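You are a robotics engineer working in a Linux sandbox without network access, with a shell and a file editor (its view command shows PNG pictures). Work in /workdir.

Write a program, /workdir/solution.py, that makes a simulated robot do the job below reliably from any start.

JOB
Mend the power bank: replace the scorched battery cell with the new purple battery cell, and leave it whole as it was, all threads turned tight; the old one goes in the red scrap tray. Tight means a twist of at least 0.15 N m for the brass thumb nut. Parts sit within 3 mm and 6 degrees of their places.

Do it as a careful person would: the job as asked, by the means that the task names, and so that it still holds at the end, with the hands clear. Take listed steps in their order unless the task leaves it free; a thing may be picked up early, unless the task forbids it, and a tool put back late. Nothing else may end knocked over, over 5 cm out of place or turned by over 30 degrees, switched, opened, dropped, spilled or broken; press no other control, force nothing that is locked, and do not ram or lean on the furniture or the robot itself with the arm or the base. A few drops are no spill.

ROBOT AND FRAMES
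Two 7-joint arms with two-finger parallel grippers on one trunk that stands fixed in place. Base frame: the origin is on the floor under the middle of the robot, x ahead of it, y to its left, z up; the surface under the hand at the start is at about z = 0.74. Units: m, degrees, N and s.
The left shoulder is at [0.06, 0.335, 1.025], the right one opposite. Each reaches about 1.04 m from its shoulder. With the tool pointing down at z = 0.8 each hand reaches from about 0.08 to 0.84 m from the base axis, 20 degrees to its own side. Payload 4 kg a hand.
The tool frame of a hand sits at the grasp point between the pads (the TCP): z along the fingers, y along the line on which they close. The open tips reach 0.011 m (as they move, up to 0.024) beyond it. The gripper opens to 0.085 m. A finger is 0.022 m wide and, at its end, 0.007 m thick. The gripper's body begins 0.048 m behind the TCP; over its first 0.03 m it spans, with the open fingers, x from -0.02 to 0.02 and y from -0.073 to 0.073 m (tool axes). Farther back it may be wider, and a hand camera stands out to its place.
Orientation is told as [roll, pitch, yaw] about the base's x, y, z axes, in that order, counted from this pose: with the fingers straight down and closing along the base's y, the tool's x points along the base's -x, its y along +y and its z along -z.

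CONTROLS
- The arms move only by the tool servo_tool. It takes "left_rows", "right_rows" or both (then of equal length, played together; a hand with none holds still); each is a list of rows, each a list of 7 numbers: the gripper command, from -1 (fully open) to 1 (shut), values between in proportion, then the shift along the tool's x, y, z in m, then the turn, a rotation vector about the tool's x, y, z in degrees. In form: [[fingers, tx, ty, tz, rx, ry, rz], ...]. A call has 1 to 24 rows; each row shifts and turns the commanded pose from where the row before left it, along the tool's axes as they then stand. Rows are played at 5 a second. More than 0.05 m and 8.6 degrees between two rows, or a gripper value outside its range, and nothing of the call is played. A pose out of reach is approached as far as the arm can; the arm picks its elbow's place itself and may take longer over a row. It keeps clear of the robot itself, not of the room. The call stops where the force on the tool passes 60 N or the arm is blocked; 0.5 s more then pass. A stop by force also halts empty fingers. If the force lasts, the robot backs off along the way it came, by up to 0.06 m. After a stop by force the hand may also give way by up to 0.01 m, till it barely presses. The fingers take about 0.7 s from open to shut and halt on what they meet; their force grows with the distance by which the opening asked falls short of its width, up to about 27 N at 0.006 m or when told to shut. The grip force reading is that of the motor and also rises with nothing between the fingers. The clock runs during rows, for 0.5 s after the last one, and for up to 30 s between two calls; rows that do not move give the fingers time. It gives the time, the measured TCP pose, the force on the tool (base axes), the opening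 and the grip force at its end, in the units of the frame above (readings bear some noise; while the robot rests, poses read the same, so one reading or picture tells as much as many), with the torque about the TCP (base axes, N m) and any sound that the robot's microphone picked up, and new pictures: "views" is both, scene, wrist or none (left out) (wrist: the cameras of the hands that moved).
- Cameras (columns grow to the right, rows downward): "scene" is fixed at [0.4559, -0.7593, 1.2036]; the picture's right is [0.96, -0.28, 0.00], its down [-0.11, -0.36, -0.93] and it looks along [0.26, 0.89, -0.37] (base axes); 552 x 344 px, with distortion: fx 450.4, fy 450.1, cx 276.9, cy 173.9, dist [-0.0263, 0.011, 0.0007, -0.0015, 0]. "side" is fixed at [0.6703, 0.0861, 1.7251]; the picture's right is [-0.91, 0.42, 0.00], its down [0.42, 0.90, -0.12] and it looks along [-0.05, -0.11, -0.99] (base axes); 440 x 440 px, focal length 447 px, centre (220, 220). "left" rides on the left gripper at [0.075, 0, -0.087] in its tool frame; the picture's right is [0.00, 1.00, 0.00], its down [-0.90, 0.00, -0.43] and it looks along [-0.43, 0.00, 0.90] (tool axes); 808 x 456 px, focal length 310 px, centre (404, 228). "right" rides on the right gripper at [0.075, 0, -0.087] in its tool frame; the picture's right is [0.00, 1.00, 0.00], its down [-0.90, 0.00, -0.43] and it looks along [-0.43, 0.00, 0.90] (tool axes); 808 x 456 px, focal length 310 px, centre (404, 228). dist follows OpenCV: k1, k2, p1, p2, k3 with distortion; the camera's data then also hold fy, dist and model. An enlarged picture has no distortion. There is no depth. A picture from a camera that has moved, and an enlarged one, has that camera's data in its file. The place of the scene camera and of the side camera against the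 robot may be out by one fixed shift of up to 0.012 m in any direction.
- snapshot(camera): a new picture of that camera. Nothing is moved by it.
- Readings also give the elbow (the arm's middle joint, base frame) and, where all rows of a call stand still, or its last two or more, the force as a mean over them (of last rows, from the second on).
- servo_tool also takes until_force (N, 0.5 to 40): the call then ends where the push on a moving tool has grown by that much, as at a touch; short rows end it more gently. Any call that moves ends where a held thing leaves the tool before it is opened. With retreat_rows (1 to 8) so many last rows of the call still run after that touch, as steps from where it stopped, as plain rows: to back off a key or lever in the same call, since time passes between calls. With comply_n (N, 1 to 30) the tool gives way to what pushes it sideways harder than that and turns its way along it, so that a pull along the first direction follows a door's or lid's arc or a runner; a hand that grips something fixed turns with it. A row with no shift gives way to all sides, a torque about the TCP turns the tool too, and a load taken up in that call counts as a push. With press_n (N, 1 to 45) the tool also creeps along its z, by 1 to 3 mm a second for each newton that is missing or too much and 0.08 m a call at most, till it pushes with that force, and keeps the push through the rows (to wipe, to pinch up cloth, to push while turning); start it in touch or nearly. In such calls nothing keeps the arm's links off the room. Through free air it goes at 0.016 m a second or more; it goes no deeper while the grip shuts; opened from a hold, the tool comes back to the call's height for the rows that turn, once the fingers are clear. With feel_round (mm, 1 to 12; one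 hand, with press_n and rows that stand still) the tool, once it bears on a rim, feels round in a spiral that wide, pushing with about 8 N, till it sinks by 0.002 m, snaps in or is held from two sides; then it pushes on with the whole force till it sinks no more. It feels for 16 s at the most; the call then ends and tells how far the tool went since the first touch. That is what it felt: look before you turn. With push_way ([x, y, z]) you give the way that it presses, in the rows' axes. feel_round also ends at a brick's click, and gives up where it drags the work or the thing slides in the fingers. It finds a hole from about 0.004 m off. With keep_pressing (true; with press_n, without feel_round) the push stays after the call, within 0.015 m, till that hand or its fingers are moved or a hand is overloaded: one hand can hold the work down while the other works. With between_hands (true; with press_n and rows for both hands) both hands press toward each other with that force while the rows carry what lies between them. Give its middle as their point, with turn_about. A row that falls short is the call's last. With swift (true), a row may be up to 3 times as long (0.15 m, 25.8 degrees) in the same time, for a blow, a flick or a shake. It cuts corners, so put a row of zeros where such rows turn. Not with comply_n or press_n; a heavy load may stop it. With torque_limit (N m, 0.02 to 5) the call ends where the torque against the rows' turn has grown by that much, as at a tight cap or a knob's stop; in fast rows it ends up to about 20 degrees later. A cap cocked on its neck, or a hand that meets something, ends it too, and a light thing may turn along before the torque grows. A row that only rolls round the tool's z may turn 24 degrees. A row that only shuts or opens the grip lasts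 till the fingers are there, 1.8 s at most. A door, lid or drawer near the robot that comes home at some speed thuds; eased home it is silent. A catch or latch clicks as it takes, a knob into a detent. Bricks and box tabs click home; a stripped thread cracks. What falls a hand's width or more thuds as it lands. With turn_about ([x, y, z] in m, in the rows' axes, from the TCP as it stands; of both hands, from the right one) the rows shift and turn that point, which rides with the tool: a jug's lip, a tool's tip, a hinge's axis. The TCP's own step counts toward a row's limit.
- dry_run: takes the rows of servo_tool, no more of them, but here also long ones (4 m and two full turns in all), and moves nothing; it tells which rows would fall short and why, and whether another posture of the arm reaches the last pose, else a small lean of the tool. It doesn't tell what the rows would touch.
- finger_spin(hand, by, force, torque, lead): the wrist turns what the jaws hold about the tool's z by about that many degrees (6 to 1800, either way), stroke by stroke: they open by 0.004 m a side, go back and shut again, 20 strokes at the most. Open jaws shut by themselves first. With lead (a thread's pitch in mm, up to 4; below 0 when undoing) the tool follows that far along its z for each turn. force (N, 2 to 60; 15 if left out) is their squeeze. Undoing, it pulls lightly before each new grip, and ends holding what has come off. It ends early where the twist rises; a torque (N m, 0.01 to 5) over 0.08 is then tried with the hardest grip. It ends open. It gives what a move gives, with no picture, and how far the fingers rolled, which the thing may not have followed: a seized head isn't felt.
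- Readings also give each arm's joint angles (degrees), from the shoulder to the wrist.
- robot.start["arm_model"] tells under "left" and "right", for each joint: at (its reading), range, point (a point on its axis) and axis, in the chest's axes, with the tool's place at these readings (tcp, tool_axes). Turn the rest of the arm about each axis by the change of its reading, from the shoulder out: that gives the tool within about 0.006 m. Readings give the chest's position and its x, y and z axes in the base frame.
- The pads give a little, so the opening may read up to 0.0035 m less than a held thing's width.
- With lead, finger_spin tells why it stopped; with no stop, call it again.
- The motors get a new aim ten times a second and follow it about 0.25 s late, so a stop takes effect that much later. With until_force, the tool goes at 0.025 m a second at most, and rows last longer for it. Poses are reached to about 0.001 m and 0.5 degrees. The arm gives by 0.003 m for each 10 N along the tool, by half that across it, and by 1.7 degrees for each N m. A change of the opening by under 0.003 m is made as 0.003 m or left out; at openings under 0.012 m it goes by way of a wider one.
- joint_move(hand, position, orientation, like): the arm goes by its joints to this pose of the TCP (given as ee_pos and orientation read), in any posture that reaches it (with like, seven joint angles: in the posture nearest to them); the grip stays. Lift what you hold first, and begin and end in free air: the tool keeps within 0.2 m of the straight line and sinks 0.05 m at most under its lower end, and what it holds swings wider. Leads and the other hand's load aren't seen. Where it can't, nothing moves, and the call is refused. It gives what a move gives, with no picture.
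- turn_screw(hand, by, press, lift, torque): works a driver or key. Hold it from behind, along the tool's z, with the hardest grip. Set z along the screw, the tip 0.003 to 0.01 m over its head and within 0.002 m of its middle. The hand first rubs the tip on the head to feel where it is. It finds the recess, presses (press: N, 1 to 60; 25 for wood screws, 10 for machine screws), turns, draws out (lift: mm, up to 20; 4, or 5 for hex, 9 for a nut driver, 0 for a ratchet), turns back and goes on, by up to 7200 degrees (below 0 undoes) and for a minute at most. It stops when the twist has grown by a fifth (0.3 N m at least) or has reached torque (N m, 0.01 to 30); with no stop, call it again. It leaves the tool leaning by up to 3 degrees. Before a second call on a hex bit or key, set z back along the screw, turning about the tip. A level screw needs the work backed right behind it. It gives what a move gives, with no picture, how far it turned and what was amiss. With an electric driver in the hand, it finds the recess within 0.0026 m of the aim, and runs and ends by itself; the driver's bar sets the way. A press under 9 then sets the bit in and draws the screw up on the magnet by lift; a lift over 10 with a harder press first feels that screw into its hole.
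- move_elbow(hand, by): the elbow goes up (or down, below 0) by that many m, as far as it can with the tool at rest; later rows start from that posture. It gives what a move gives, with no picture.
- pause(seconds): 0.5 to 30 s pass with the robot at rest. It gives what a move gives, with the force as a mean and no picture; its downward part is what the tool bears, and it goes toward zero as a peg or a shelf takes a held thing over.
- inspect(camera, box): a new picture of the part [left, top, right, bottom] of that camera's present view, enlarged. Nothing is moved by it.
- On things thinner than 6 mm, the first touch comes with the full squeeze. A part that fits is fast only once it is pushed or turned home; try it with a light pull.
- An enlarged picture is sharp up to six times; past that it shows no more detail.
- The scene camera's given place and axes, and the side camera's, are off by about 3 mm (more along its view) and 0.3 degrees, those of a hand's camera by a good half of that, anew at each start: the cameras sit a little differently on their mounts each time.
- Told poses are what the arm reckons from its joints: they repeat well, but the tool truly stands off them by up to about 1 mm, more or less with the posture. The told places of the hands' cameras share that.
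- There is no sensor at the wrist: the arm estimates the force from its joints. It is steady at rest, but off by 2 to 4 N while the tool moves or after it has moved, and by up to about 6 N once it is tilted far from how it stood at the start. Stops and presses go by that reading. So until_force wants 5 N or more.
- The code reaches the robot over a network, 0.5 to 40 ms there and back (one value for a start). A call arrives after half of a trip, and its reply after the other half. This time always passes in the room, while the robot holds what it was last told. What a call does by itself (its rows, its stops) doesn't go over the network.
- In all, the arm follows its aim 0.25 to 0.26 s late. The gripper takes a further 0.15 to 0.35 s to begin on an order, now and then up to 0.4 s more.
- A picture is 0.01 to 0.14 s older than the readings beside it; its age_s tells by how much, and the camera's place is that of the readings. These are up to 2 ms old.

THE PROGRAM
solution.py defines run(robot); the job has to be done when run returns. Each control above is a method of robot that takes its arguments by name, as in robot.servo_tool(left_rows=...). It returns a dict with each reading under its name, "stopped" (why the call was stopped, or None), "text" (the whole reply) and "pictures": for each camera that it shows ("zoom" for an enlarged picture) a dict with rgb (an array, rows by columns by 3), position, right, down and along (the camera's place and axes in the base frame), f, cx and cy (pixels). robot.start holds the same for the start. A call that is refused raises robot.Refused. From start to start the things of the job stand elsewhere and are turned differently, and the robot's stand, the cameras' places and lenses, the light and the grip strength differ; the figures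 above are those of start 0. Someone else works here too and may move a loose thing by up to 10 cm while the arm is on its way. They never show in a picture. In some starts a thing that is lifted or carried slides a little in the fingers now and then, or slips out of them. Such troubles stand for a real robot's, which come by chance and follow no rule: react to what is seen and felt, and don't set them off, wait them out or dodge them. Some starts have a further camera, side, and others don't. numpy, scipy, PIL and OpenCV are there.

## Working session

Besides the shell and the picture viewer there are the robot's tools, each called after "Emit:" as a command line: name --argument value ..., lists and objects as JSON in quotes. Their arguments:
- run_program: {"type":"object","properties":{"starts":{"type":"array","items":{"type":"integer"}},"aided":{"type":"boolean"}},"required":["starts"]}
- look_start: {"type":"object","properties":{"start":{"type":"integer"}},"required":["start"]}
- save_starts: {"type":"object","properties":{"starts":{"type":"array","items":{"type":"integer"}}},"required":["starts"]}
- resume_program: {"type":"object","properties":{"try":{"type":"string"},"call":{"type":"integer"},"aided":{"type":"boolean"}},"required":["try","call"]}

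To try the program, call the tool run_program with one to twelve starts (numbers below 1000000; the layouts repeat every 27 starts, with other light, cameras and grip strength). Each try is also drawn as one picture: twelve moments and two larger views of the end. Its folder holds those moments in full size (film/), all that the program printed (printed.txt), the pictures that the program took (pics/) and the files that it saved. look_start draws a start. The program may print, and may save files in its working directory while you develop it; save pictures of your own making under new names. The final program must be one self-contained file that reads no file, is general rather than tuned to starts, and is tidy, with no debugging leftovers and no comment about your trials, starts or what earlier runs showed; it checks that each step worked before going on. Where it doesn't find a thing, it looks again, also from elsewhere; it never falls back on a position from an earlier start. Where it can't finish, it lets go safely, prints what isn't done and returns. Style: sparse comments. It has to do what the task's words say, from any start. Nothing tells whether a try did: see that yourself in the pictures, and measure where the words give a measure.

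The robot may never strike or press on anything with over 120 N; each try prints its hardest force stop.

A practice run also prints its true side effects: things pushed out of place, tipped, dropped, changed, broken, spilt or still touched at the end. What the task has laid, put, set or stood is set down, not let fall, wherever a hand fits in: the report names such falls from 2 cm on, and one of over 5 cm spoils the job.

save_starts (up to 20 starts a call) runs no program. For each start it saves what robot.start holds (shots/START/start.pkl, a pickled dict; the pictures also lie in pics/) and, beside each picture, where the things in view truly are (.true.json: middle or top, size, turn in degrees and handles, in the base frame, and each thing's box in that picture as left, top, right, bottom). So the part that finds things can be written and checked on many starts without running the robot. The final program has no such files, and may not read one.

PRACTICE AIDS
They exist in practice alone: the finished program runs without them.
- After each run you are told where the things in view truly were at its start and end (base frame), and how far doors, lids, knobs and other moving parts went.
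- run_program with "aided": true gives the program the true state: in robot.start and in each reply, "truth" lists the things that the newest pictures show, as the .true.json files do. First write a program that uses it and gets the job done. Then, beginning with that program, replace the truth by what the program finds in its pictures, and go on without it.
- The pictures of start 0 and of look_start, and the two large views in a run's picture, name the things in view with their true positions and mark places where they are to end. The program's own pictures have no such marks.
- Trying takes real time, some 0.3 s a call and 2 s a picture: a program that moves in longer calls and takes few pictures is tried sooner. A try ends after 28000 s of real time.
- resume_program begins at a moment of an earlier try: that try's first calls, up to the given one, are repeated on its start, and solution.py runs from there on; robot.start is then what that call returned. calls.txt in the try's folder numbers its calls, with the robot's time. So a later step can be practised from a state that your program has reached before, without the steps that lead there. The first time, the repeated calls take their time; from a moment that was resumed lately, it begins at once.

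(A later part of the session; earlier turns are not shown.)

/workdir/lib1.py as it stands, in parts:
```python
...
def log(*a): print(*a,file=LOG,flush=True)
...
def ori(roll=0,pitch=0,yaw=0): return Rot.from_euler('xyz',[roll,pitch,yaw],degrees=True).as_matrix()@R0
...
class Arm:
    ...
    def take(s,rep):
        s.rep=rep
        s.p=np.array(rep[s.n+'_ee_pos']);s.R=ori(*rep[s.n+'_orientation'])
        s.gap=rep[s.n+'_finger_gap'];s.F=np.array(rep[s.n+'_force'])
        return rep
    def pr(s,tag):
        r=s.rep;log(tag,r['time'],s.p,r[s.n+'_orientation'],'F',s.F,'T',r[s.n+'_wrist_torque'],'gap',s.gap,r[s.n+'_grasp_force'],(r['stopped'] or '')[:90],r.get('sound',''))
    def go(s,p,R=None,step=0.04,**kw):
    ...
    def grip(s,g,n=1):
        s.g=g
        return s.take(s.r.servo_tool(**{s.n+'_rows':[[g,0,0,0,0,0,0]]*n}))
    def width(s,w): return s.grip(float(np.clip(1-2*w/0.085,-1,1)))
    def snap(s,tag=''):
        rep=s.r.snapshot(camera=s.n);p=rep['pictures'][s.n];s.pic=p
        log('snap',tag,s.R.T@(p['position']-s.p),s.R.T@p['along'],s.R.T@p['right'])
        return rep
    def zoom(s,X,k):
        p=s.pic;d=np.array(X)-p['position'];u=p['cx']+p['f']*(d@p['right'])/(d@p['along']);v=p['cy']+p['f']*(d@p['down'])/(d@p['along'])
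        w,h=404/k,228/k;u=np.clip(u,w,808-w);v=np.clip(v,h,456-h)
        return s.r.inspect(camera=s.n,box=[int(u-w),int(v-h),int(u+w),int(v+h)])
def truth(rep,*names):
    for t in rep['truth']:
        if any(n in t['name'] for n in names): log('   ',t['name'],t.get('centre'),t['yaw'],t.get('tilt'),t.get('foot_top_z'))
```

View /tmp/m.png

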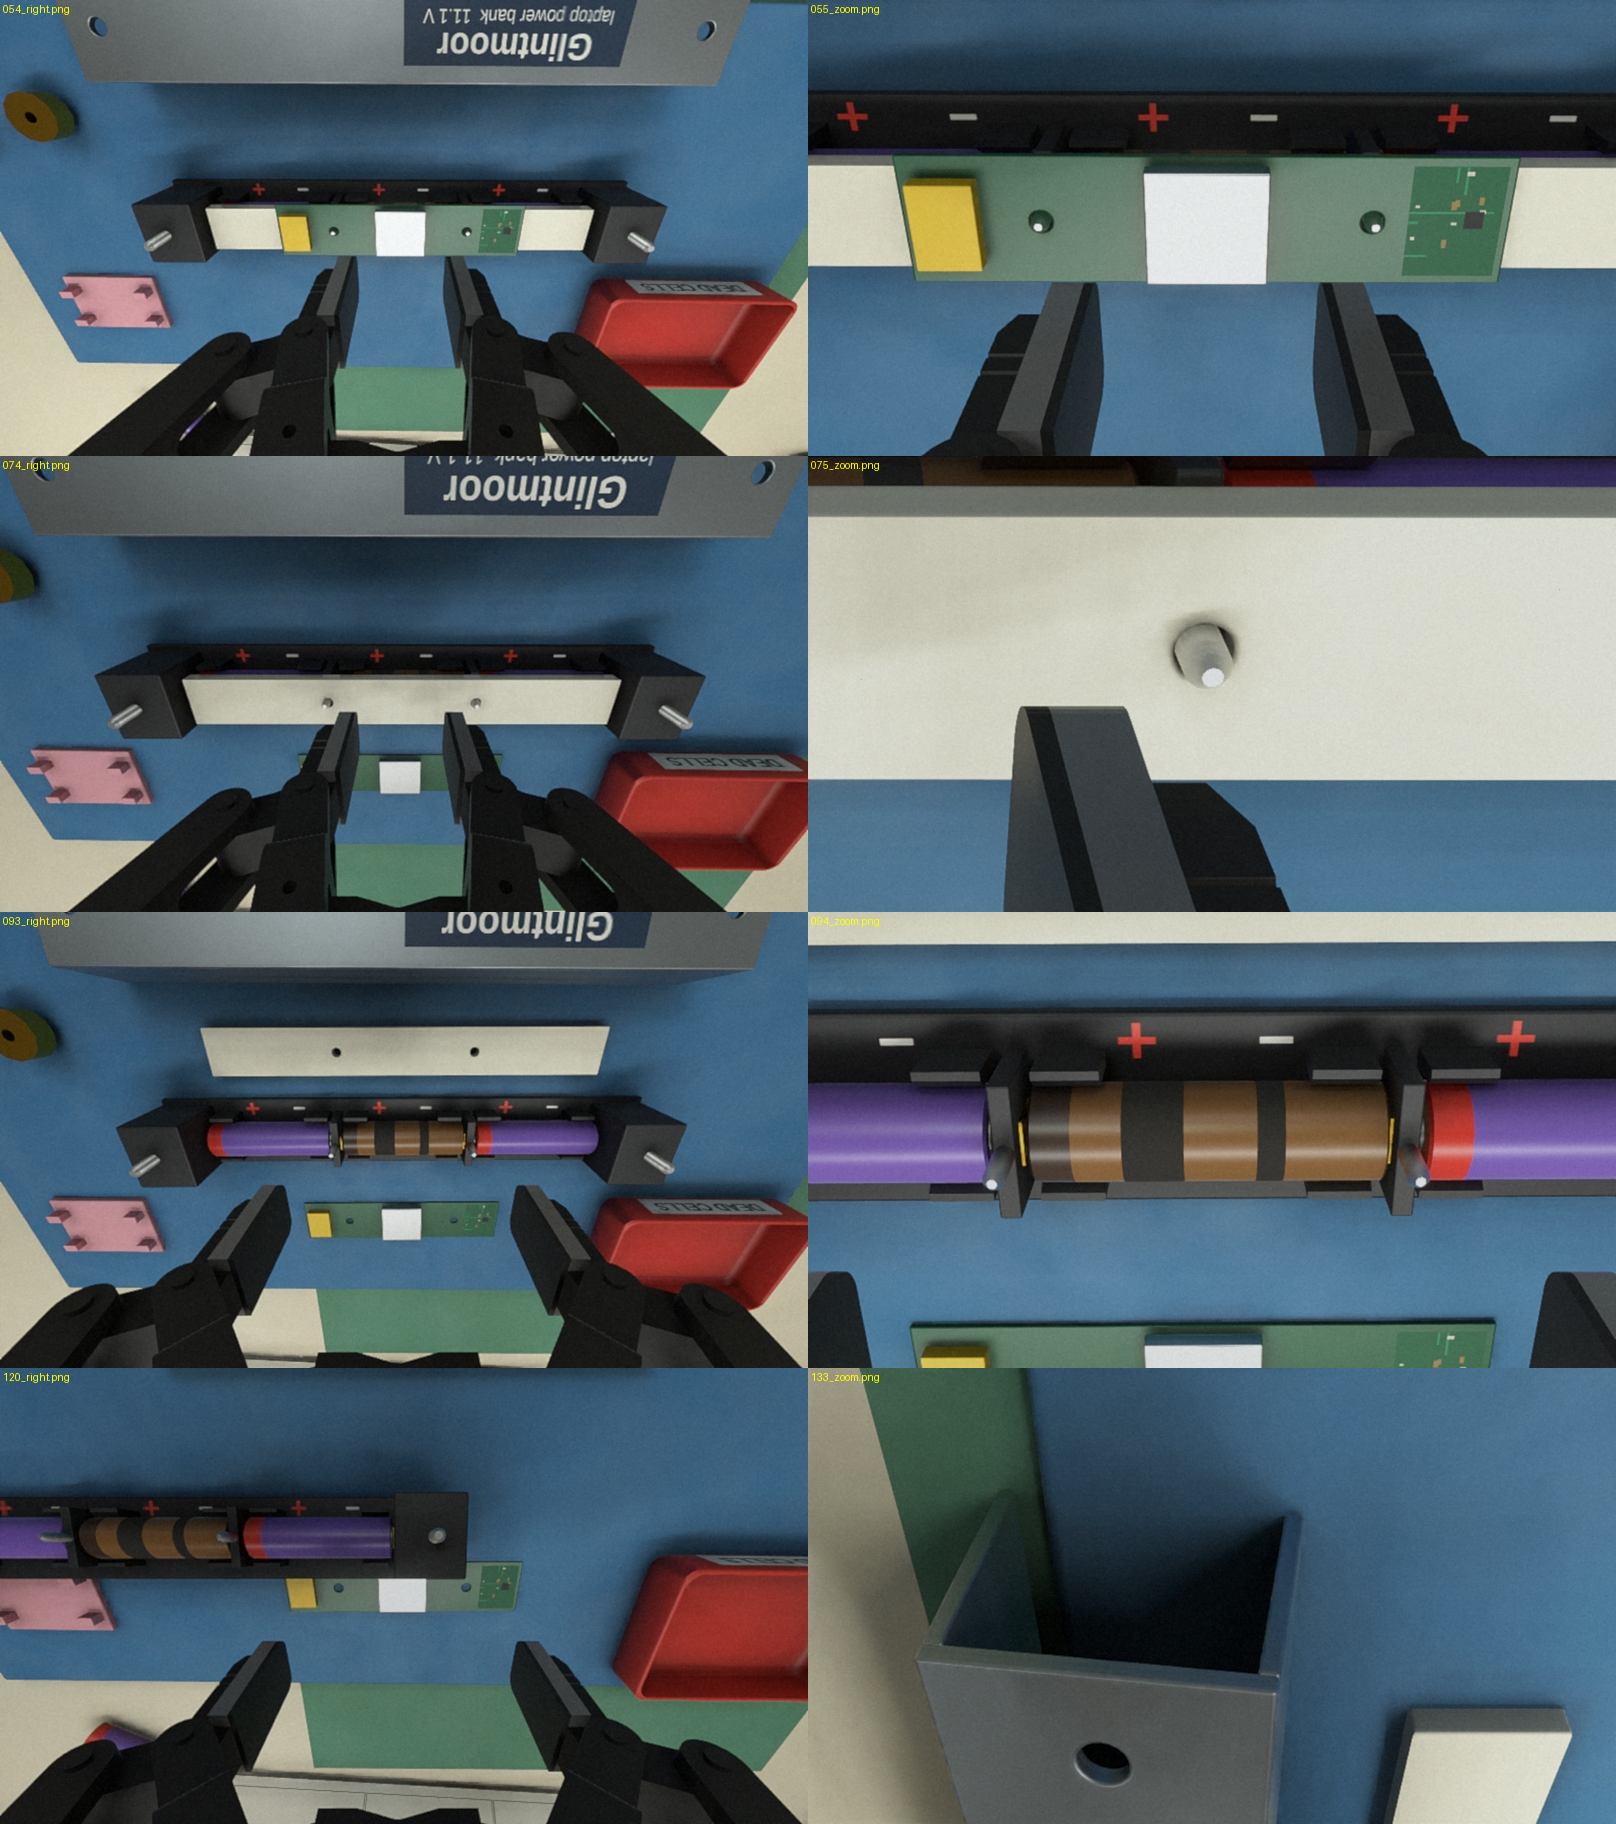

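```bash
cd /workdir && cat > e2.py <<'EOF'
def RX(a): return Rot.from_euler('x',a,degrees=True).as_matrix()
def find(rep,name):
    return [t for t in rep['truth'] if name in t['name']]
def txt(a): log('TEXT',a.rep['text'][:400].replace('\n',' | '))
def run(robot):
    R=Arm(robot,'right');L=Arm(robot,'left')
    log(L.p,L.rep['left_orientation'],L.rep['left_joint angles'],R.rep['right_joint angles'])
    bx,by=0.6515,-0.042
    Y=ori(0,0,-89)
    R.width(0.06);R.go([bx,by,0.85],Y);truth(R.snap('a'),'nut','bank')
    R.go([bx,by,0.785]);R.grip(1);R.pr('cover')
    R.go([bx,by,0.84],step=0.01);R.snap('cover held');R.zoom([bx,by+0.03,0.84],2)
    R.go([0.565,by,0.84]);R.snap('cover held side');R.go([0.565,by,0.79]);R.go([0.565,by,0.77],until_force=5);R.pr('down')
    R.width(0.055);R.go([0.565,by,0.84]);R.width(0.035)
    R.go([bx,by,0.84],ori(0,0,-179));R.snap('board');R.zoom([bx,by,0.776],2.5)
    R.go([bx,by,0.805]);R.go([bx,by,0.79],until_force=5);R.pr('touch board')
    R.go(R.p+[0,0,0.0012]);R.grip(1);R.pr('grip board')
    R.go([bx,by,0.83],step=0.01);R.snap('board held');R.zoom([bx,by,0.805],1.8)
    R.go([0.71,by-0.04,0.83]);R.go([0.71,by-0.04,0.778]);R.go([0.71,by-0.04,0.76],until_force=5);R.pr('down');zb=R.p[2]
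    R.width(0.035);R.go([0.71,by-0.04,0.83])
    R.go([bx,by,0.83],Y);R.snap('ret')
    R.go([bx,by,0.792]);R.grip(1);R.pr('grip ret')
    R.go([bx,by,0.83],step=0.01);R.snap('ret held');R.zoom([bx,by+0.03,0.81],2.5)
    R.go([0.61,by,0.83]);R.snap('ret held side');R.go([0.61,by,0.776]);R.go([0.61,by,0.76],until_force=5);R.pr('down');zr=R.p[2]
    R.width(0.032);R.go([0.61,by,0.85]);truth(R.snap(),'cell','cover','board')
    # holder
    R.grip(1)
    H=RX(42)@Y
    tip=np.array([bx+0.001,by-0.052,0.767])
    hp=tip-H[:,2]*0.0237-H[:,0]*(-0.009)
    R.go(hp+[0,-0.02,0.06],H);R.pr('holder above');log(R.rep['right_joint angles'])
    R.go(hp+[0,0,0.01]);R.go(hp-[0,0,0.01],until_force=6);R.pr('holder touch');log('hp',hp)
    L.width(0.03)
    L.go([0.6,0.15,0.93]);L.pr('L');log(L.rep['left_joint angles'])
    rep=L.take(robot.joint_move(hand='left',position=[0.62,0.08,0.9],orientation=[0,0,-89],like=[0,40,-35,70,20,80,-120]));L.cp,L.cR=L.p.copy(),L.R.copy();L.pr('jm');log(rep['left_joint angles'])
    L.go([bx,by,0.82],Y);L.pr('L over');txt(L);L.snap('over cell');robot.snapshot(camera='scene');robot.inspect(camera='scene',box=[150,40,400,220])
    L.go([bx,by,0.7765]);L.pr('L at');L.grip(1);L.pr('L grip')
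    R.take(robot.servo_tool(right_rows=[[1,0,0,0,0,0,0]]*5,press_n=20,push_way=[float(v) for v in R.cR.T@[0,0,-1]],keep_pressing=True));R.pr('press');txt(R)
    for k in range(1,13):
        rep=L.go([bx,by,0.7765+0.0015*k]);L.pr('pull');log('    holder',rep['right_ee_pos'],rep['right_force'])
    L.go([bx,by,0.82]);truth(L.snap('cell held'),'cell','power bank');L.zoom([bx,by+0.01,0.80],3)
    R.take(L.rep);R.cp,R.cR=R.p.copy(),R.R.copy()
    R.go(R.p+[0,-0.01,0.04]);R.go([0.55,-0.3,0.92],Y)
    # lay down
    sx,sy=0.70,0.04
    L.go([sx,sy,0.82]);L.go([sx,sy,0.778]);L.go([sx,sy,0.76],until_force=5);L.pr('lay');L.width(0.028);truth(L.snap('laid'),'scorched')
    L.go([sx,sy,0.82]);robot.pause(seconds=5);rep=L.snap('laid2');truth(rep,'scorched','power bank');L.zoom([sx,sy,0.754],3)
    c=find(rep,'scorched')[0]['centre'];b=[t for t in rep['truth'] if t['name']=='power bank']
    L.go([bx,by,0.82]);rep=L.snap('empty');L.zoom([bx,by,0.76],3);truth(rep,'power bank')
    L.go([bx,by,0.83],ori(0,0,-179));rep=L.snap('empty');L.zoom([bx,by,0.76],3);truth(rep,'power bank')
    b=[t for t in rep['truth'] if t['name']=='power bank'][0]['centre']
    L.go([c[0],c[1],0.83],Y);L.go([c[0],c[1],0.7725]);L.grip(1);L.pr('regrip')
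    L.go([c[0],c[1],0.82]);L.go([b[0],b[1],0.81]);truth(L.snap('cell over'),'scorched');L.zoom([bx,by+0.01,0.78],2.5)
    L.go([b[0],b[1],0.797])
    for k in range(1,24):
        rep=L.go([b[0],b[1],0.797-0.0012*k]);L.pr('push')
        if abs(L.F[2])>30: break
    L.width(0.028);L.pr('open');L.go([b[0],b[1],0.83]);truth(L.snap('inserted'),'cell','power bank')
    L.go([0.55,0.3,0.92])
    # retainer back
    R.width(0.032);R.go([0.61,by,0.85],Y);R.go([0.61,by,zr]);R.grip(1);R.pr('ret');R.go([0.61,by,0.82]);R.go([b[0],b[1],0.803]);R.snap('ret over');R.zoom([bx,by+0.03,0.78],2.5)
    R.go([b[0],b[1],0.785],until_force=5);R.pr('ret down');R.width(0.032);R.go([b[0],b[1],0.83]);truth(R.snap(),'retainer','power bank')
    R.width(0.035);R.go([0.71,by-0.04,0.83],ori(0,0,-179));R.go([0.71,by-0.04,zb]);R.grip(1);R.pr('board');R.go([0.71,by-0.04,0.83]);R.go([b[0],b[1],0.81]);R.snap('board over');R.zoom([bx,by,0.78],1.8)
    R.go([b[0],b[1],0.79],until_force=5);R.pr('board down');R.width(0.035);R.go([b[0],b[1],0.84]);truth(R.snap(),'board','retainer','power bank')
    R.width(0.055);R.go([0.565,by,0.84],Y);R.go([0.565,by,0.781]);R.grip(1);R.pr('cover');R.go([0.565,by,0.84]);R.go([b[0],b[1],0.835]);R.go([b[0],b[1],0.822]);R.snap('cover over')
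    R.go([b[0],b[1],0.775],until_force=5);R.pr('cover down');R.width(0.055);R.go([b[0],b[1],0.85]);rep=R.snap();truth(rep,'cover','power bank')
    R.width(0.04);R.go([0.62,-0.18,0.86],ori(0,0,-179));rep=R.snap();truth(rep,'nut','power bank')
    n=min(find(rep,'nut'),key=lambda t:t['centre'][1])['centre'];b=[t for t in rep['truth'] if t['name']=='power bank'][0]
    a=np.radians(b['yaw']+90);s=np.array(b['centre'][:2])+0.121*np.array([np.sin(a),-np.cos(a)])
    R.go([n[0],n[1],0.81]);R.snap('nut');R.zoom(n,4);R.go([n[0],n[1],0.7715]);R.grip(1);R.pr('nut');R.go([n[0],n[1],0.84]);R.go([s[0],s[1],0.827]);R.snap('nut over');R.zoom([s[0],s[1],0.80],4)
    R.go([s[0],s[1],0.805],until_force=5);R.pr('nut down');log(R.rep['right_joint angles'])
    def spin(deg,lead,**kw):
        n=int(np.ceil(abs(deg)/15));rows=[[R.g,0,0,lead*deg/360/n,0,0,deg/n]]*n
        R.take(robot.servo_tool(right_rows=rows,**kw));R.cp=R.cp-[0,0,lead*deg/360];R.cR=R.cR@Rot.from_euler('z',deg,degrees=True).as_matrix()
        R.pr('spin');log('    q7',R.rep['right_joint angles'][6])
    spin(-120,0)
    for k in range(6):
        spin(270,0.0008)
        R.width(0.034);spin(-270,0);truth(R.snap('stroke'),'nut','power bank');R.grip(1)
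    for k in range(3):
        R.take(robot.finger_spin(hand='right',by=1000,lead=0.8,torque=0.22));R.pr('fs');log(R.rep['text']);truth(R.snap('fs'),'nut','power bank')
        if 'twist' in R.rep['text']: break
EOF
cat lib1.py e2.py > solution.py
```

```text
(no output)
```

Emit:
resume_program --try "006_start0" --call 27 --aided true

```text
start 0: the program ran to its end; ended at 764 s after 207 calls; force stops 0; side effects: pb base was pushed out of place; picture: runs/011_start0/film.png
truly, at the start (base frame, m): power bank cover middle [0.655, -0.04, 0.766], turned -90.0 degrees; purple battery cell middle [0.851, -0.23, 0.749], turned -125.0 degrees; brass thumb nut middle [0.655, 0.081, 0.79], turned -90.0 degrees; brass thumb nut middle [0.655, -0.161, 0.79], turned -90.0 degrees; red scrap tray inside top [0.737, 0.15, 0.749], turned -90.0 degrees; power bank middle [0.655, -0.04, 0.77], turned -90.0 degrees; cell cradle middle [0.725, -0.24, 0.75], turned -90.0 degrees; blue work mat middle [0.665, -0.04, 0.742], turned -90.0 degrees; red scrap tray middle [0.737, 0.15, 0.758], turned -90.0 degrees
truly, at the end (base frame, m): cell retainer middle [0.532, -0.213, 0.747], turned 7.0 degrees; charge board middle [0.536, -0.178, 0.771], turned 6.0 degrees; power bank cover middle [0.728, -0.042, 0.778], turned -90.0 degrees; purple battery cell middle [0.466, -0.184, 0.758], turned 6.0 degrees; purple battery cell middle [0.851, -0.23, 0.749], turned -125.0 degrees; purple battery cell middle [0.607, -0.17, 0.758], turned 5.0 degrees; brass thumb nut middle [0.6, -0.231, 0.751], turned -90.0 degrees; brass thumb nut middle [0.657, -0.165, 0.79], turned 5.0 degrees; scorched battery cell middle [0.536, -0.177, 0.758], turned 6.0 degrees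; red scrap tray inside top [0.737, 0.15, 0.749], turned -90.0 degrees; cell cradle middle [0.725, -0.24, 0.75], turned -90.0 degrees; power bank middle [0.536, -0.177, 0.77], turned 6.0 degrees; blue work mat middle [0.665, -0.04, 0.742], turned -90.0 degrees; red scrap tray middle [0.737, 0.15, 0.758], turned -90.0 degrees; power bank leaflet middle [0.986, -0.075, 0.873], turned -95.0 degrees
```

```bash
cd /workdir && grep -v '^snap' runs/011_start0/log.txt | cut -c1-200
```

```text
[0.4003 0.4503 1.0498] [-0.1, 0.0, 0.0] [-74.2, 22.5, -75.7, 95.8, 22.1, 79.2, 175.3] [3.9, 40.0, -11.5, 76.9, 8.0, 63.6, 73.8]
    power bank cover [0.652, -0.042, 0.766] -89.0 0 [0.749, 0.784]
    brass thumb nut [0.6, -0.231, 0.751] -90.0 0 [0.745, 0.758]
    brass thumb nut [0.6, -0.28, 0.751] -91.0 0 [0.745, 0.758]
    power bank [0.651, -0.042, 0.77] -89.0 0 [0.745, 0.794]
    power bank leaflet [0.986, -0.075, 0.873] -95.0 0 [0.74, 1.005]
cover 462.2 [ 0.6512 -0.0425  0.7843] [0.1, -0.2, -89.0] F [-0.3  0.   0.3] T [0.2, -0.01, -0.03] gap 0.0399 26.9  
down 467.9 [ 0.565  -0.0425  0.7801] [0.1, -0.2, -89.0] F [-1.5 -0.3 -1.1] T [0.25, -0.29, 0.05] gap 0.0399 26.5 stopped in row 1 (right hand): the force on the tool changed by as much as was asked; t
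touch board 476.8 [ 0.6514 -0.0417  0.799 ] [-0.1, -0.1, -178.8] F [0.9 1.3 0.9] T [-0.08, 0.02, 0.02] gap 0.0352 0.6 stopped in row 1 (right hand): the force on the tool changed by as much as was ask
grip board 478.8 [ 0.6514 -0.0416  0.7998] [-0.1, -0.1, -178.8] F [1.1 0.2 0. ] T [0.15, 0.01, -0.03] gap 0.026 27.4  
down 483.7 [ 0.7103 -0.0823  0.7712] [-0.1, -0.1, -178.8] F [ 0.3 -0.6  0.4] T [0.2, 0.23, 0.09] gap 0.026 26.7 stopped in row 1 (right hand): the force on the tool changed by as much as was asked; th
grip ret 491.1 [ 0.6512 -0.0422  0.7919] [0.0, -0.2, -89.2] F [-0.2  0.4  0.8] T [0.01, 0.13, 0.12] gap 0.024 27.0  
down 496.1 [ 0.6099 -0.0416  0.7693] [0.0, -0.2, -89.2] F [-1.  -0.5  2.4] T [0.17, -0.02, 0.1] gap 0.024 26.9 stopped in row 1 (right hand): the force on the tool changed by as much as was asked; the
    cell retainer [0.61, -0.041, 0.748] -89.0 0 [0.745, 0.751]
    charge board [0.711, -0.083, 0.748] -89.0 0 [0.745, 0.751]
    power bank cover [0.56, -0.042, 0.762] -89.0 0 [0.745, 0.78]
    purple battery cell [0.653, 0.029, 0.758] -89.0 0 [0.749, 0.767]
    purple battery cell [0.851, -0.23, 0.749] -125.0 80 [0.739, 0.76]
    scorched battery cell [0.654, -0.042, 0.758] -89.0 0 [0.749, 0.767]
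    cell cradle [0.725, -0.24, 0.75] -90.0 0 [0.745, 0.756]
holder above 502.0 [ 0.6525 -0.1239  0.8502] [0.8, 42.2, -88.5] F [-0.9  1.2  1.1] T [-0.09, -0.14, -0.15] gap 0.0 21.8  
[-17.3, 60.3, -36.1, 71.6, -14.3, 52.8, 97.6]
holder touch 504.4 [ 0.6529 -0.1034  0.7923] [0.9, 42.1, -88.5] F [-1.9  1.2  2.1] T [-0.19, -0.2, -0.26] gap 0.0 21.8 stopped in row 1 (right hand): the force on the tool changed by as much as was as
hp [ 0.6523 -0.1032  0.7906]
L 508.8 [0.6003 0.1494 0.9302] [0.0, 0.1, 0.0] F [0.2 2.5 1.2] T [-0.52, 0.15, -0.01] gap 0.0304 0.1  
[-5.0, 50.4, -52.3, 67.7, 38.4, 78.9, 136.7]
jm 522.8 [0.6201 0.0805 0.9003] [-0.2, -0.2, -89.3] F [0.5 0.9 0.4] T [-0.21, 0.2, -0.05] gap 0.0304 0.0  
[12.2, 51.3, -27.8, 58.5, 21.9, 74.8, -127.1]
L over 524.5 [ 0.652  -0.042   0.8188] [0.1, 0.1, -88.8] F [0.3 1.4 1.9] T [-0.21, 0.04, 0.1] gap 0.0304 0.1  
TEXT time: 524.5 | left_ee_pos: [0.652, -0.042, 0.8188] | left_orientation: [0.1, 0.1, -88.8] | left_force: [0.3, 1.4, 1.9] | left_wrist_torque: [-0.21, 0.04, 0.1] | left_finger_gap: 0.0304 | left_gra
L at 525.6 [ 0.6525 -0.0413  0.7756] [0.1, 0.1, -88.8] F [-0.5  0.9  0.4] T [-0.17, 0.05, 0.05] gap 0.0304 0.1  
L grip 526.9 [ 0.6527 -0.0413  0.7757] [0.1, 0.1, -88.8] F [0.3 0.4 0.4] T [-0.1, 0.05, 0.16] gap 0.0184 26.9  
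press 528.4 [ 0.6531 -0.1032  0.7919] [1.3, 42.5, -88.1] F [-6.  -3.4 19.8] T [0.16, -0.01, -0.15] gap 0.0 16.9  
TEXT time: 528.4 | left_ee_pos: [0.6527, -0.0411, 0.7757] | left_orientation: [0.2, 0.1, -88.8] | left_force: [2.1, 0.4, 0.2] | left_mean force: [1.53, 0.22, 0.24] | left_wrist_torque: [-0.11, 0.03, 0
pull 529.4 [ 0.6528 -0.0411  0.7757] [0.2, 0.1, -88.8] F [ 2.3  1.1 -0.3] T [-0.15, 0.03, 0.15] gap 0.0184 26.6  
    holder [0.6532, -0.1031, 0.7919] [-5.6, -3.2, 19.7]
pull 530.3 [ 0.6528 -0.041   0.7757] [0.2, 0.1, -88.8] F [ 3.4  0.4 -2.9] T [-0.14, 0.01, 0.15] gap 0.018 27.4  
    holder [0.6533, -0.103, 0.7918] [-5.4, -3.2, 19.8]
pull 531.2 [ 0.6528 -0.0409  0.7757] [0.1, 0.2, -88.8] F [ 3.9  0.1 -4.2] T [-0.16, -0.01, 0.16] gap 0.018 27.1  
    holder [0.6534, -0.1029, 0.7918] [-5.2, -3.0, 19.9]
pull 532.1 [ 0.6525 -0.0409  0.7775] [0.1, 0.2, -88.8] F [ 3.4 -0.7 -2.8] T [0.08, -0.16, 0.01] gap 0.018 27.0  
    holder [0.6536, -0.103, 0.7918] [-5.1, -2.1, 19.7]
pull 533.0 [ 0.6528 -0.0407  0.7805] [0.2, 0.2, -88.8] F [ 2.8 -0.5 -2.9] T [0.09, -0.2, 0.0] gap 0.018 27.1  
    holder [0.6537, -0.1029, 0.7918] [-4.6, -2.0, 19.6]
pull 533.9 [ 0.6516 -0.0416  0.7852] [0.1, 0.2, -88.8] F [-1.4  1.9 -1.9] T [-0.07, -0.19, -0.21] gap 0.018 27.6  
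    holder [0.6539, -0.1029, 0.7918] [-4.3, -1.9, 19.2]
pull 534.8 [ 0.6523 -0.0416  0.7861] [0.1, 0.2, -88.8] F [-1.3  1.3 -2.2] T [-0.09, -0.17, -0.14] gap 0.018 27.2  
    holder [0.6541, -0.1029, 0.7918] [-3.8, -1.8, 19.2]
pull 535.7 [ 0.6519 -0.0416  0.7881] [0.2, 0.1, -88.8] F [-0.6  0.9 -0.8] T [-0.06, -0.07, -0.16] gap 0.018 27.1  
    holder [0.6542, -0.1025, 0.7916] [-3.4, -1.5, 18.9]
pull 536.6 [ 0.6522 -0.042   0.7895] [0.1, 0.1, -88.8] F [0.5 0.5 0.5] T [-0.15, 0.13, -0.08] gap 0.018 26.8  
    holder [0.6544, -0.1025, 0.7916] [-3.2, -1.4, 18.6]
pull 537.5 [ 0.6516 -0.042   0.791 ] [0.1, 0.1, -88.8] F [ 0.6  0.9 -0.6] T [-0.27, 0.14, -0.06] gap 0.018 27.2  
    holder [0.6545, -0.1025, 0.7916] [-2.9, -1.4, 18.8]
pull 538.5 [ 0.6519 -0.0417  0.7924] [0.1, 0.1, -88.8] F [-0.1  0.  -0.9] T [-0.07, 0.14, -0.05] gap 0.018 26.8  
    holder [0.6547, -0.1024, 0.7916] [-2.6, -1.3, 18.7]
pull 539.4 [ 0.6529 -0.0419  0.7943] [0.2, 0.1, -88.8] F [0.5 0.8 1.3] T [-0.16, 0.24, -0.06] gap 0.018 26.5  
    holder [0.6549, -0.1025, 0.7916] [-2.4, -1.2, 18.7]
    cell retainer [0.61, -0.041, 0.748] -89.0 0 [0.745, 0.751]
    power bank cover [0.56, -0.042, 0.762] -89.0 0 [0.745, 0.78]
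    purple battery cell [0.653, 0.029, 0.758] -89.0 0 [0.749, 0.767]
    purple battery cell [0.851, -0.23, 0.749] -125.0 80 [0.739, 0.76]
    purple battery cell [0.656, -0.112, 0.758] -89.0 11 [0.747, 0.769]
    scorched battery cell [0.652, -0.043, 0.802] -89.0 0 [0.793, 0.812]
    power bank [0.654, -0.041, 0.77] -89.0 0 [0.745, 0.794]
    cell cradle [0.725, -0.24, 0.75] -90.0 0 [0.745, 0.756]
    power bank leaflet [0.986, -0.075, 0.873] -95.0 0 [0.74, 1.005]
lay 547.3 [0.7005 0.0406 0.7715] [0.1, 0.1, -88.8] F [-1.   0.7  3.4] T [-0.22, 0.05, 0.01] gap 0.018 26.6 stopped in row 1 (left hand): the force on the tool changed by as much as was asked; the c 
    scorched battery cell [0.701, 0.04, 0.754] -89.0 0 [0.745, 0.763]
    power bank cover [0.56, -0.042, 0.762] -89.0 0 [0.745, 0.78]
    scorched battery cell [0.701, 0.04, 0.754] -89.0 0 [0.745, 0.763]
    power bank [0.654, -0.041, 0.77] -89.0 0 [0.745, 0.794]
    power bank leaflet [0.986, -0.075, 0.873] -95.0 0 [0.74, 1.005]
    power bank cover [0.56, -0.042, 0.762] -89.0 0 [0.745, 0.78]
    power bank [0.654, -0.041, 0.77] -89.0 0 [0.745, 0.794]
    power bank leaflet [0.986, -0.075, 0.873] -95.0 0 [0.74, 1.005]
    power bank cover [0.56, -0.042, 0.762] -89.0 0 [0.745, 0.78]
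    power bank [0.654, -0.041, 0.77] -89.0 0 [0.745, 0.794]
    power bank leaflet [0.986, -0.075, 0.873] -95.0 0 [0.74, 1.005]
regrip 564.7 [0.7006 0.0397 0.7725] [0.2, 0.0, -89.1] F [0.  0.1 1.5] T [-0.15, 0.09, -0.04] gap 0.018 26.7  
    scorched battery cell [0.655, -0.041, 0.792] -89.0 0 [0.783, 0.801]
push 569.2 [ 0.6542 -0.0409  0.7947] [0.2, 0.1, -89.1] F [-0.3 -0.1  0.4] T [-0.06, -0.04, -0.04] gap 0.018 26.9  
push 570.1 [ 0.6542 -0.0409  0.7947] [0.2, 0.0, -89.1] F [-0.3 -0.1  0.4] T [-0.06, -0.04, -0.02] gap 0.018 26.7  
push 571.0 [ 0.6541 -0.0412  0.7935] [0.2, 0.0, -89.1] F [-0.8  1.   1.8] T [-0.25, -0.05, -0.01] gap 0.018 26.8  
push 571.9 [ 0.6543 -0.0412  0.7919] [0.2, 0.1, -89.1] F [-1.2  1.5  2. ] T [-0.38, -0.09, 0.1] gap 0.018 27.5  
push 572.8 [ 0.6544 -0.0412  0.7908] [0.2, 0.0, -89.1] F [-1.8  1.8  2.5] T [-0.34, -0.23, 0.1] gap 0.018 26.8  
push 573.7 [ 0.654  -0.0411  0.7895] [0.2, 0.1, -89.1] F [-1.7  1.8  2.7] T [-0.41, -0.09, 0.09] gap 0.018 27.1  
push 574.6 [ 0.6541 -0.0411  0.7881] [0.2, 0.1, -89.1] F [-0.8  1.5  2.3] T [-0.35, 0.04, 0.03] gap 0.018 26.4  
push 575.5 [ 0.6539 -0.0414  0.7871] [0.2, 0.1, -89.1] F [-0.7  1.2  2.1] T [-0.26, 0.01, 0.12] gap 0.018 27.0  
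push 576.5 [ 0.654  -0.0411  0.7855] [0.2, 0.1, -89.1] F [-1.4  0.9  2. ] T [-0.21, -0.08, 0.12] gap 0.018 26.8  
push 577.4 [ 0.654  -0.0412  0.7844] [0.2, 0.1, -89.1] F [-1.8  0.6  2.1] T [-0.14, -0.23, 0.01] gap 0.018 26.5  
push 578.3 [ 0.654  -0.0414  0.7836] [0.2, 0.0, -89.1] F [-2.2  0.4  3.4] T [-0.07, -0.33, -0.01] gap 0.018 27.3  
push 579.2 [ 0.6539 -0.0414  0.7834] [0.2, 0.0, -89.1] F [-2.8  0.8  4.6] T [-0.06, -0.33, 0.01] gap 0.018 26.7  
push 580.1 [ 0.6538 -0.0416  0.7832] [0.2, 0.0, -89.1] F [-3.1  1.   6. ] T [-0.06, -0.32, -0.01] gap 0.018 26.8  
push 581.0 [ 0.6538 -0.0416  0.7829] [0.2, 0.0, -89.1] F [-3.6  1.4  7.3] T [-0.06, -0.3, 0.01] gap 0.018 27.2  
push 581.9 [ 0.6539 -0.0416  0.782 ] [0.3, 0.0, -89.1] F [-3.9  1.5  7.9] T [-0.06, -0.31, 0.0] gap 0.018 27.0  
push 582.9 [ 0.6539 -0.0417  0.782 ] [0.3, 0.0, -89.0] F [-4.2  1.8  9. ] T [-0.05, -0.29, 0.0] gap 0.018 26.5  
push 583.8 [ 0.6538 -0.0417  0.7811] [0.3, 0.0, -89.1] F [-4.8  1.8  9.6] T [-0.09, -0.25, -0.02] gap 0.018 26.7  
push 584.7 [ 0.6537 -0.0415  0.7776] [0.2, 0.0, -89.0] F [-2.6  0.2  6.1] T [-0.09, -0.15, -0.04] gap 0.018 26.4  
push 585.6 [ 0.6539 -0.0416  0.7764] [0.2, 0.0, -89.0] F [-2.7  0.3  6.7] T [-0.07, -0.14, -0.05] gap 0.018 26.9  
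push 586.5 [ 0.654  -0.0417  0.7764] [0.3, 0.0, -89.0] F [-3.7  1.   9.1] T [-0.07, -0.13, -0.02] gap 0.018 27.0  
push 587.4 [ 0.654  -0.0417  0.7764] [0.3, 0.0, -89.0] F [-4.2  1.3 10.4] T [-0.06, -0.13, -0.01] gap 0.018 26.8  
push 588.3 [ 0.6541 -0.0418  0.7764] [0.3, 0.0, -89.0] F [-4.7  1.6 11.7] T [-0.05, -0.11, -0.01] gap 0.018 27.4  
push 589.2 [ 0.6542 -0.0418  0.7764] [0.3, 0.0, -89.0] F [-5.2  2.  13.1] T [-0.04, -0.1, -0.02] gap 0.018 27.2  
open 591.2 [ 0.6542 -0.0417  0.7763] [0.2, 0.0, -89.0] F [-1.5 -0.3  2.8] T [-0.1, -0.17, 0.0] gap 0.0281 0.0  
    cell retainer [0.61, -0.041, 0.748] -89.0 0 [0.745, 0.751]
    power bank cover [0.56, -0.042, 0.762] -89.0 0 [0.745, 0.78]
    purple battery cell [0.653, 0.029, 0.758] -89.0 0 [0.749, 0.767]
    purple battery cell [0.851, -0.23, 0.749] -125.0 80 [0.739, 0.76]
    purple battery cell [0.656, -0.113, 0.758] -89.0 11 [0.747, 0.769]
    scorched battery cell [0.655, -0.042, 0.758] -89.0 0 [0.749, 0.767]
    power bank [0.655, -0.042, 0.77] -89.0 0 [0.745, 0.794]
    cell cradle [0.725, -0.24, 0.75] -90.0 0 [0.745, 0.756]
    power bank leaflet [0.986, -0.075, 0.873] -95.0 0 [0.74, 1.005]
ret 600.9 [ 0.6118 -0.0407  0.775 ] [0.8, 0.0, -89.3] F [-4.6 -0.2 27.5] T [-0.07, 0.04, -0.12] gap 0.0 17.2  
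ret down 604.4 [ 0.6546 -0.041   0.7913] [-0.7, -0.5, -89.2] F [-0.8  2.   1.2] T [-0.3, -0.05, -0.01] gap 0.0 16.8 stopped in row 1 (right hand): the force on the tool changed by as much as was asked
    cell retainer [0.619, -0.039, 0.748] -90.0 0 [0.745, 0.751]
    power bank cover [0.568, -0.042, 0.765] -90.0 90 [0.745, 0.785]
    power bank [0.655, -0.042, 0.77] -89.0 0 [0.745, 0.794]
    power bank leaflet [0.986, -0.075, 0.873] -95.0 0 [0.74, 1.005]
board 613.5 [ 0.71   -0.0821  0.7709] [0.0, 0.0, -178.8] F [ 0.5 -1.   2.1] T [0.19, -0.08, -0.02] gap 0.026 26.9  
board down 617.6 [ 0.6533 -0.0409  0.7937] [-0.1, -0.1, -178.8] F [-0.8 -0.4  0.6] T [0.18, -0.14, 0.14] gap 0.026 26.8 stopped in row 1 (right hand): the force on the tool changed by as much as was a
    cell retainer [0.619, -0.039, 0.748] -90.0 0 [0.745, 0.751]
    charge board [0.654, -0.041, 0.771] -89.0 0 [0.768, 0.774]
    power bank cover [0.568, -0.042, 0.765] -90.0 90 [0.745, 0.785]
    power bank [0.655, -0.042, 0.77] -89.0 0 [0.745, 0.794]
    power bank leaflet [0.986, -0.075, 0.873] -95.0 0 [0.74, 1.005]
cover 627.0 [ 0.5655 -0.0422  0.7815] [0.3, 0.2, -89.3] F [0.6 0.5 1.3] T [-0.01, -0.28, -0.11] gap 0.034 27.0  
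cover down 631.3 [ 0.655  -0.0406  0.8303] [0.1, 0.3, -89.2] F [ 2.1 -0.1  0.1] T [0.21, 0.19, -0.14] gap 0.034 26.5 stopped in row 1 (right hand): the force on the tool changed by as much as was aske
    power bank cover [0.728, -0.042, 0.778] -90.0 90 [0.745, 0.811]
    power bank [0.655, -0.042, 0.77] -89.0 0 [0.745, 0.794]
    power bank leaflet [0.986, -0.075, 0.873] -95.0 0 [0.74, 1.005]
    power bank cover [0.728, -0.042, 0.778] -90.0 90 [0.745, 0.811]
    brass thumb nut [0.6, -0.231, 0.751] -90.0 0 [0.745, 0.758]
    brass thumb nut [0.6, -0.28, 0.751] -91.0 0 [0.745, 0.758]
    power bank [0.655, -0.042, 0.77] -89.0 0 [0.745, 0.794]
    power bank leaflet [0.986, -0.075, 0.873] -95.0 0 [0.74, 1.005]
nut 642.9 [ 0.5989 -0.2808  0.7723] [0.3, -0.2, -179.0] F [ 0.6 -0.1  1.6] T [0.24, 0.05, -0.05] gap 0.0248 27.1  
nut down 647.2 [ 0.656  -0.1628  0.8155] [0.2, 0.0, -179.0] F [0.  1.3 0.9] T [-0.1, 0.14, 0.21] gap 0.0248 27.3 stopped in row 1 (right hand): the force on the tool changed by as much as was asked; t
[16.4, 54.1, 1.7, 63.5, -1.3, 62.4, -13.8]
spin 649.5 [ 0.6559 -0.1632  0.8159] [0.1, -0.1, -59.1] F [ 0.3  2.4 -0.8] T [0.12, 0.13, -0.39] gap 0.024 26.9  
    q7 81.3
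spin 654.0 [ 0.656  -0.1632  0.8157] [-0.2, 0.1, 31.1] F [0.7 0.4 0.3] T [0.19, -0.07, 0.02] gap 0.024 26.9  
    q7 -135.8
spin 659.6 [ 0.6568 -0.1643  0.8161] [0.0, -0.5, -58.5] F [-0.7  0.3 -1.5] T [0.18, 0.01, -0.15] gap 0.034 0.1  
    q7 79.3
    power bank cover [0.728, -0.042, 0.778] -90.0 90 [0.745, 0.811]
    brass thumb nut [0.6, -0.231, 0.751] -90.0 0 [0.745, 0.758]
    brass thumb nut [0.655, -0.165, 0.794] 101.0 0 [0.788, 0.801]
    power bank [0.534, -0.179, 0.77] 7.0 0 [0.745, 0.794]
    power bank leaflet [0.986, -0.075, 0.873] -95.0 0 [0.74, 1.005]
spin 666.0 [ 0.6562 -0.1637  0.8157] [-0.2, 0.0, 31.0] F [ 0.5  0.7 -0.3] T [0.24, -0.12, 0.02] gap 0.0248 26.7  
    q7 -138.6
spin 672.5 [ 0.6562 -0.164   0.8152] [-0.1, -0.4, -59.1] F [-0.7  1.  -0.5] T [-0.02, 0.06, -0.09] gap 0.034 0.1  
    q7 80.6
    power bank cover [0.728, -0.042, 0.778] -90.0 90 [0.745, 0.811]
    brass thumb nut [0.6, -0.231, 0.751] -90.0 0 [0.745, 0.758]
    brass thumb nut [0.657, -0.165, 0.794] -168.0 0 [0.787, 0.8]
    power bank [0.537, -0.179, 0.77] 7.0 0 [0.745, 0.794]
    power bank leaflet [0.986, -0.075, 0.873] -95.0 0 [0.74, 1.005]
spin 678.2 [ 0.6559 -0.1628  0.8152] [-0.3, 0.2, 31.1] F [-0.4  1.3 -0.4] T [0.03, -0.16, -0.25] gap 0.024 26.7  
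    q7 -133.1
spin 684.1 [ 0.6557 -0.1629  0.8153] [-0.2, -0.2, -58.6] F [-0.9  1.1  0.2] T [0.05, -0.16, 0.01] gap 0.034 0.1  
    q7 80.9
    power bank cover [0.728, -0.042, 0.778] -90.0 90 [0.745, 0.811]
    brass thumb nut [0.6, -0.231, 0.751] -90.0 0 [0.745, 0.758]
    brass thumb nut [0.657, -0.163, 0.793] -78.0 0 [0.787, 0.8]
    power bank [0.537, -0.179, 0.77] 8.0 0 [0.745, 0.794]
    power bank leaflet [0.986, -0.075, 0.873] -95.0 0 [0.74, 1.005]
spin 690.1 [ 0.6564 -0.1627  0.8158] [-0.3, 0.2, 31.0] F [2.  0.2 1.4] T [0.32, 0.12, -0.16] gap 0.0248 26.9  
    q7 -133.3
spin 695.7 [ 0.6562 -0.1637  0.8157] [0.0, -0.3, -58.5] F [-1.   0.5  0.2] T [0.18, -0.25, -0.18] gap 0.034 0.1  
    q7 80.8
    power bank cover [0.728, -0.042, 0.778] -90.0 90 [0.745, 0.811]
    brass thumb nut [0.6, -0.231, 0.751] -90.0 0 [0.745, 0.758]
    brass thumb nut [0.656, -0.164, 0.793] 12.0 0 [0.786, 0.799]
    power bank [0.536, -0.179, 0.77] 7.0 0 [0.745, 0.794]
    power bank leaflet [0.986, -0.075, 0.873] -95.0 0 [0.74, 1.005]
spin 701.3 [ 0.6564 -0.1628  0.8154] [-0.1, 0.1, 30.9] F [ 0.8 -0.1  0.2] T [0.03, -0.01, -0.02] gap 0.0236 26.7  
    q7 -133.3
spin 707.1 [ 0.6561 -0.1639  0.8159] [-0.1, -0.2, -58.7] F [ 0.5  0.7 -1.2] T [-0.03, 0.02, -0.23] gap 0.034 0.0  
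    q7 80.8
    power bank cover [0.728, -0.042, 0.778] -90.0 90 [0.745, 0.811]
    brass thumb nut [0.6, -0.231, 0.751] -90.0 0 [0.745, 0.758]
    brass thumb nut [0.657, -0.163, 0.792] 102.0 0 [0.786, 0.799]
    power bank [0.537, -0.179, 0.77] 7.0 0 [0.745, 0.794]
    power bank leaflet [0.986, -0.075, 0.873] -95.0 0 [0.74, 1.005]
spin 712.7 [ 0.6558 -0.1626  0.8159] [-0.4, 0.0, 31.1] F [-0.7  0.7 -0.3] T [0.03, 0.02, -0.03] gap 0.0248 26.9  
    q7 -133.0
spin 718.4 [ 0.6561 -0.1637  0.8153] [-0.1, -0.3, -58.7] F [ 0.1  0.8 -0.4] T [0.12, 0.1, -0.04] gap 0.034 0.0  
    q7 79.9
    power bank cover [0.728, -0.042, 0.778] -90.0 90 [0.745, 0.811]
    brass thumb nut [0.6, -0.231, 0.751] -90.0 0 [0.745, 0.758]
    brass thumb nut [0.656, -0.163, 0.791] -168.0 0 [0.785, 0.798]
    power bank [0.536, -0.179, 0.77] 7.0 0 [0.745, 0.794]
    power bank leaflet [0.986, -0.075, 0.873] -95.0 0 [0.74, 1.005]
fs 763.8 [ 0.6561 -0.1654  0.8156] [0.1, -0.3, 167.1] F [-0.7  0.5 -0.2] T [0.16, -0.13, -0.09] gap 0.0367 0.0 the twist at the wrist rose to the torque asked for 
time: 763.8
left_ee_pos: [0.549, 0.2992, 0.9203]
left_orientation: [0.2, 0.0, -89.1]
left_force: [-1.0, -0.6, 2.5]
left_mean force: [-1.0, -0.56, 2.53]
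left_wrist_torque: [0.12, -0.15, 0.17]
left_finger_gap: 0.0281
left_grasp_force: 0.0
left_joint angles: [-11.8, 33.4, -24.4, 88.2, 15.1, 61.5, -107.2]
left_elbow: [0.283, 0.3832, 1.3781]
right_ee_pos: [0.6561, -0.1654, 0.8156]
right_orientation: [0.1, -0.3, 167.1]
right_force: [-0.7, 0.5, -0.2]
right_mean force: [-0.29, 1.02, -0.1]
right_wrist_torque: [0.16, -0.13, -0.09]
right_finger_gap: 0.0367
right_grasp_force: 0.0
right_joint angles: [11.7, 54.6, -8.0, 63.2, 7.3, 62.9, -32.6]
right_elbow: [0.3969, -0.2661, 1.2689]
chest position: [-0.0001, -0.0, 1.0248]
chest axes: [[1.0, 0.0, 0.0], [0.0, 1.0, 0.0], [0.0, 0.0, 1.0]]
fingers rolled: 535.0
strokes: 5
stopped: the twist at the wrist rose to the torque asked for
    power bank cover [0.728, -0.042, 0.778] -90.0 90 [0.745, 0.811]
    brass thumb nut [0.6, -0.231, 0.751] -90.0 0 [0.745, 0.758]
    brass thumb nut [0.657, -0.165, 0.79] 5.0 0 [0.784, 0.797]
    power bank [0.536, -0.177, 0.77] 6.0 0 [0.745, 0.794]
    power bank leaflet [0.986, -0.075, 0.873] -95.0 0 [0.74, 1.005]
```

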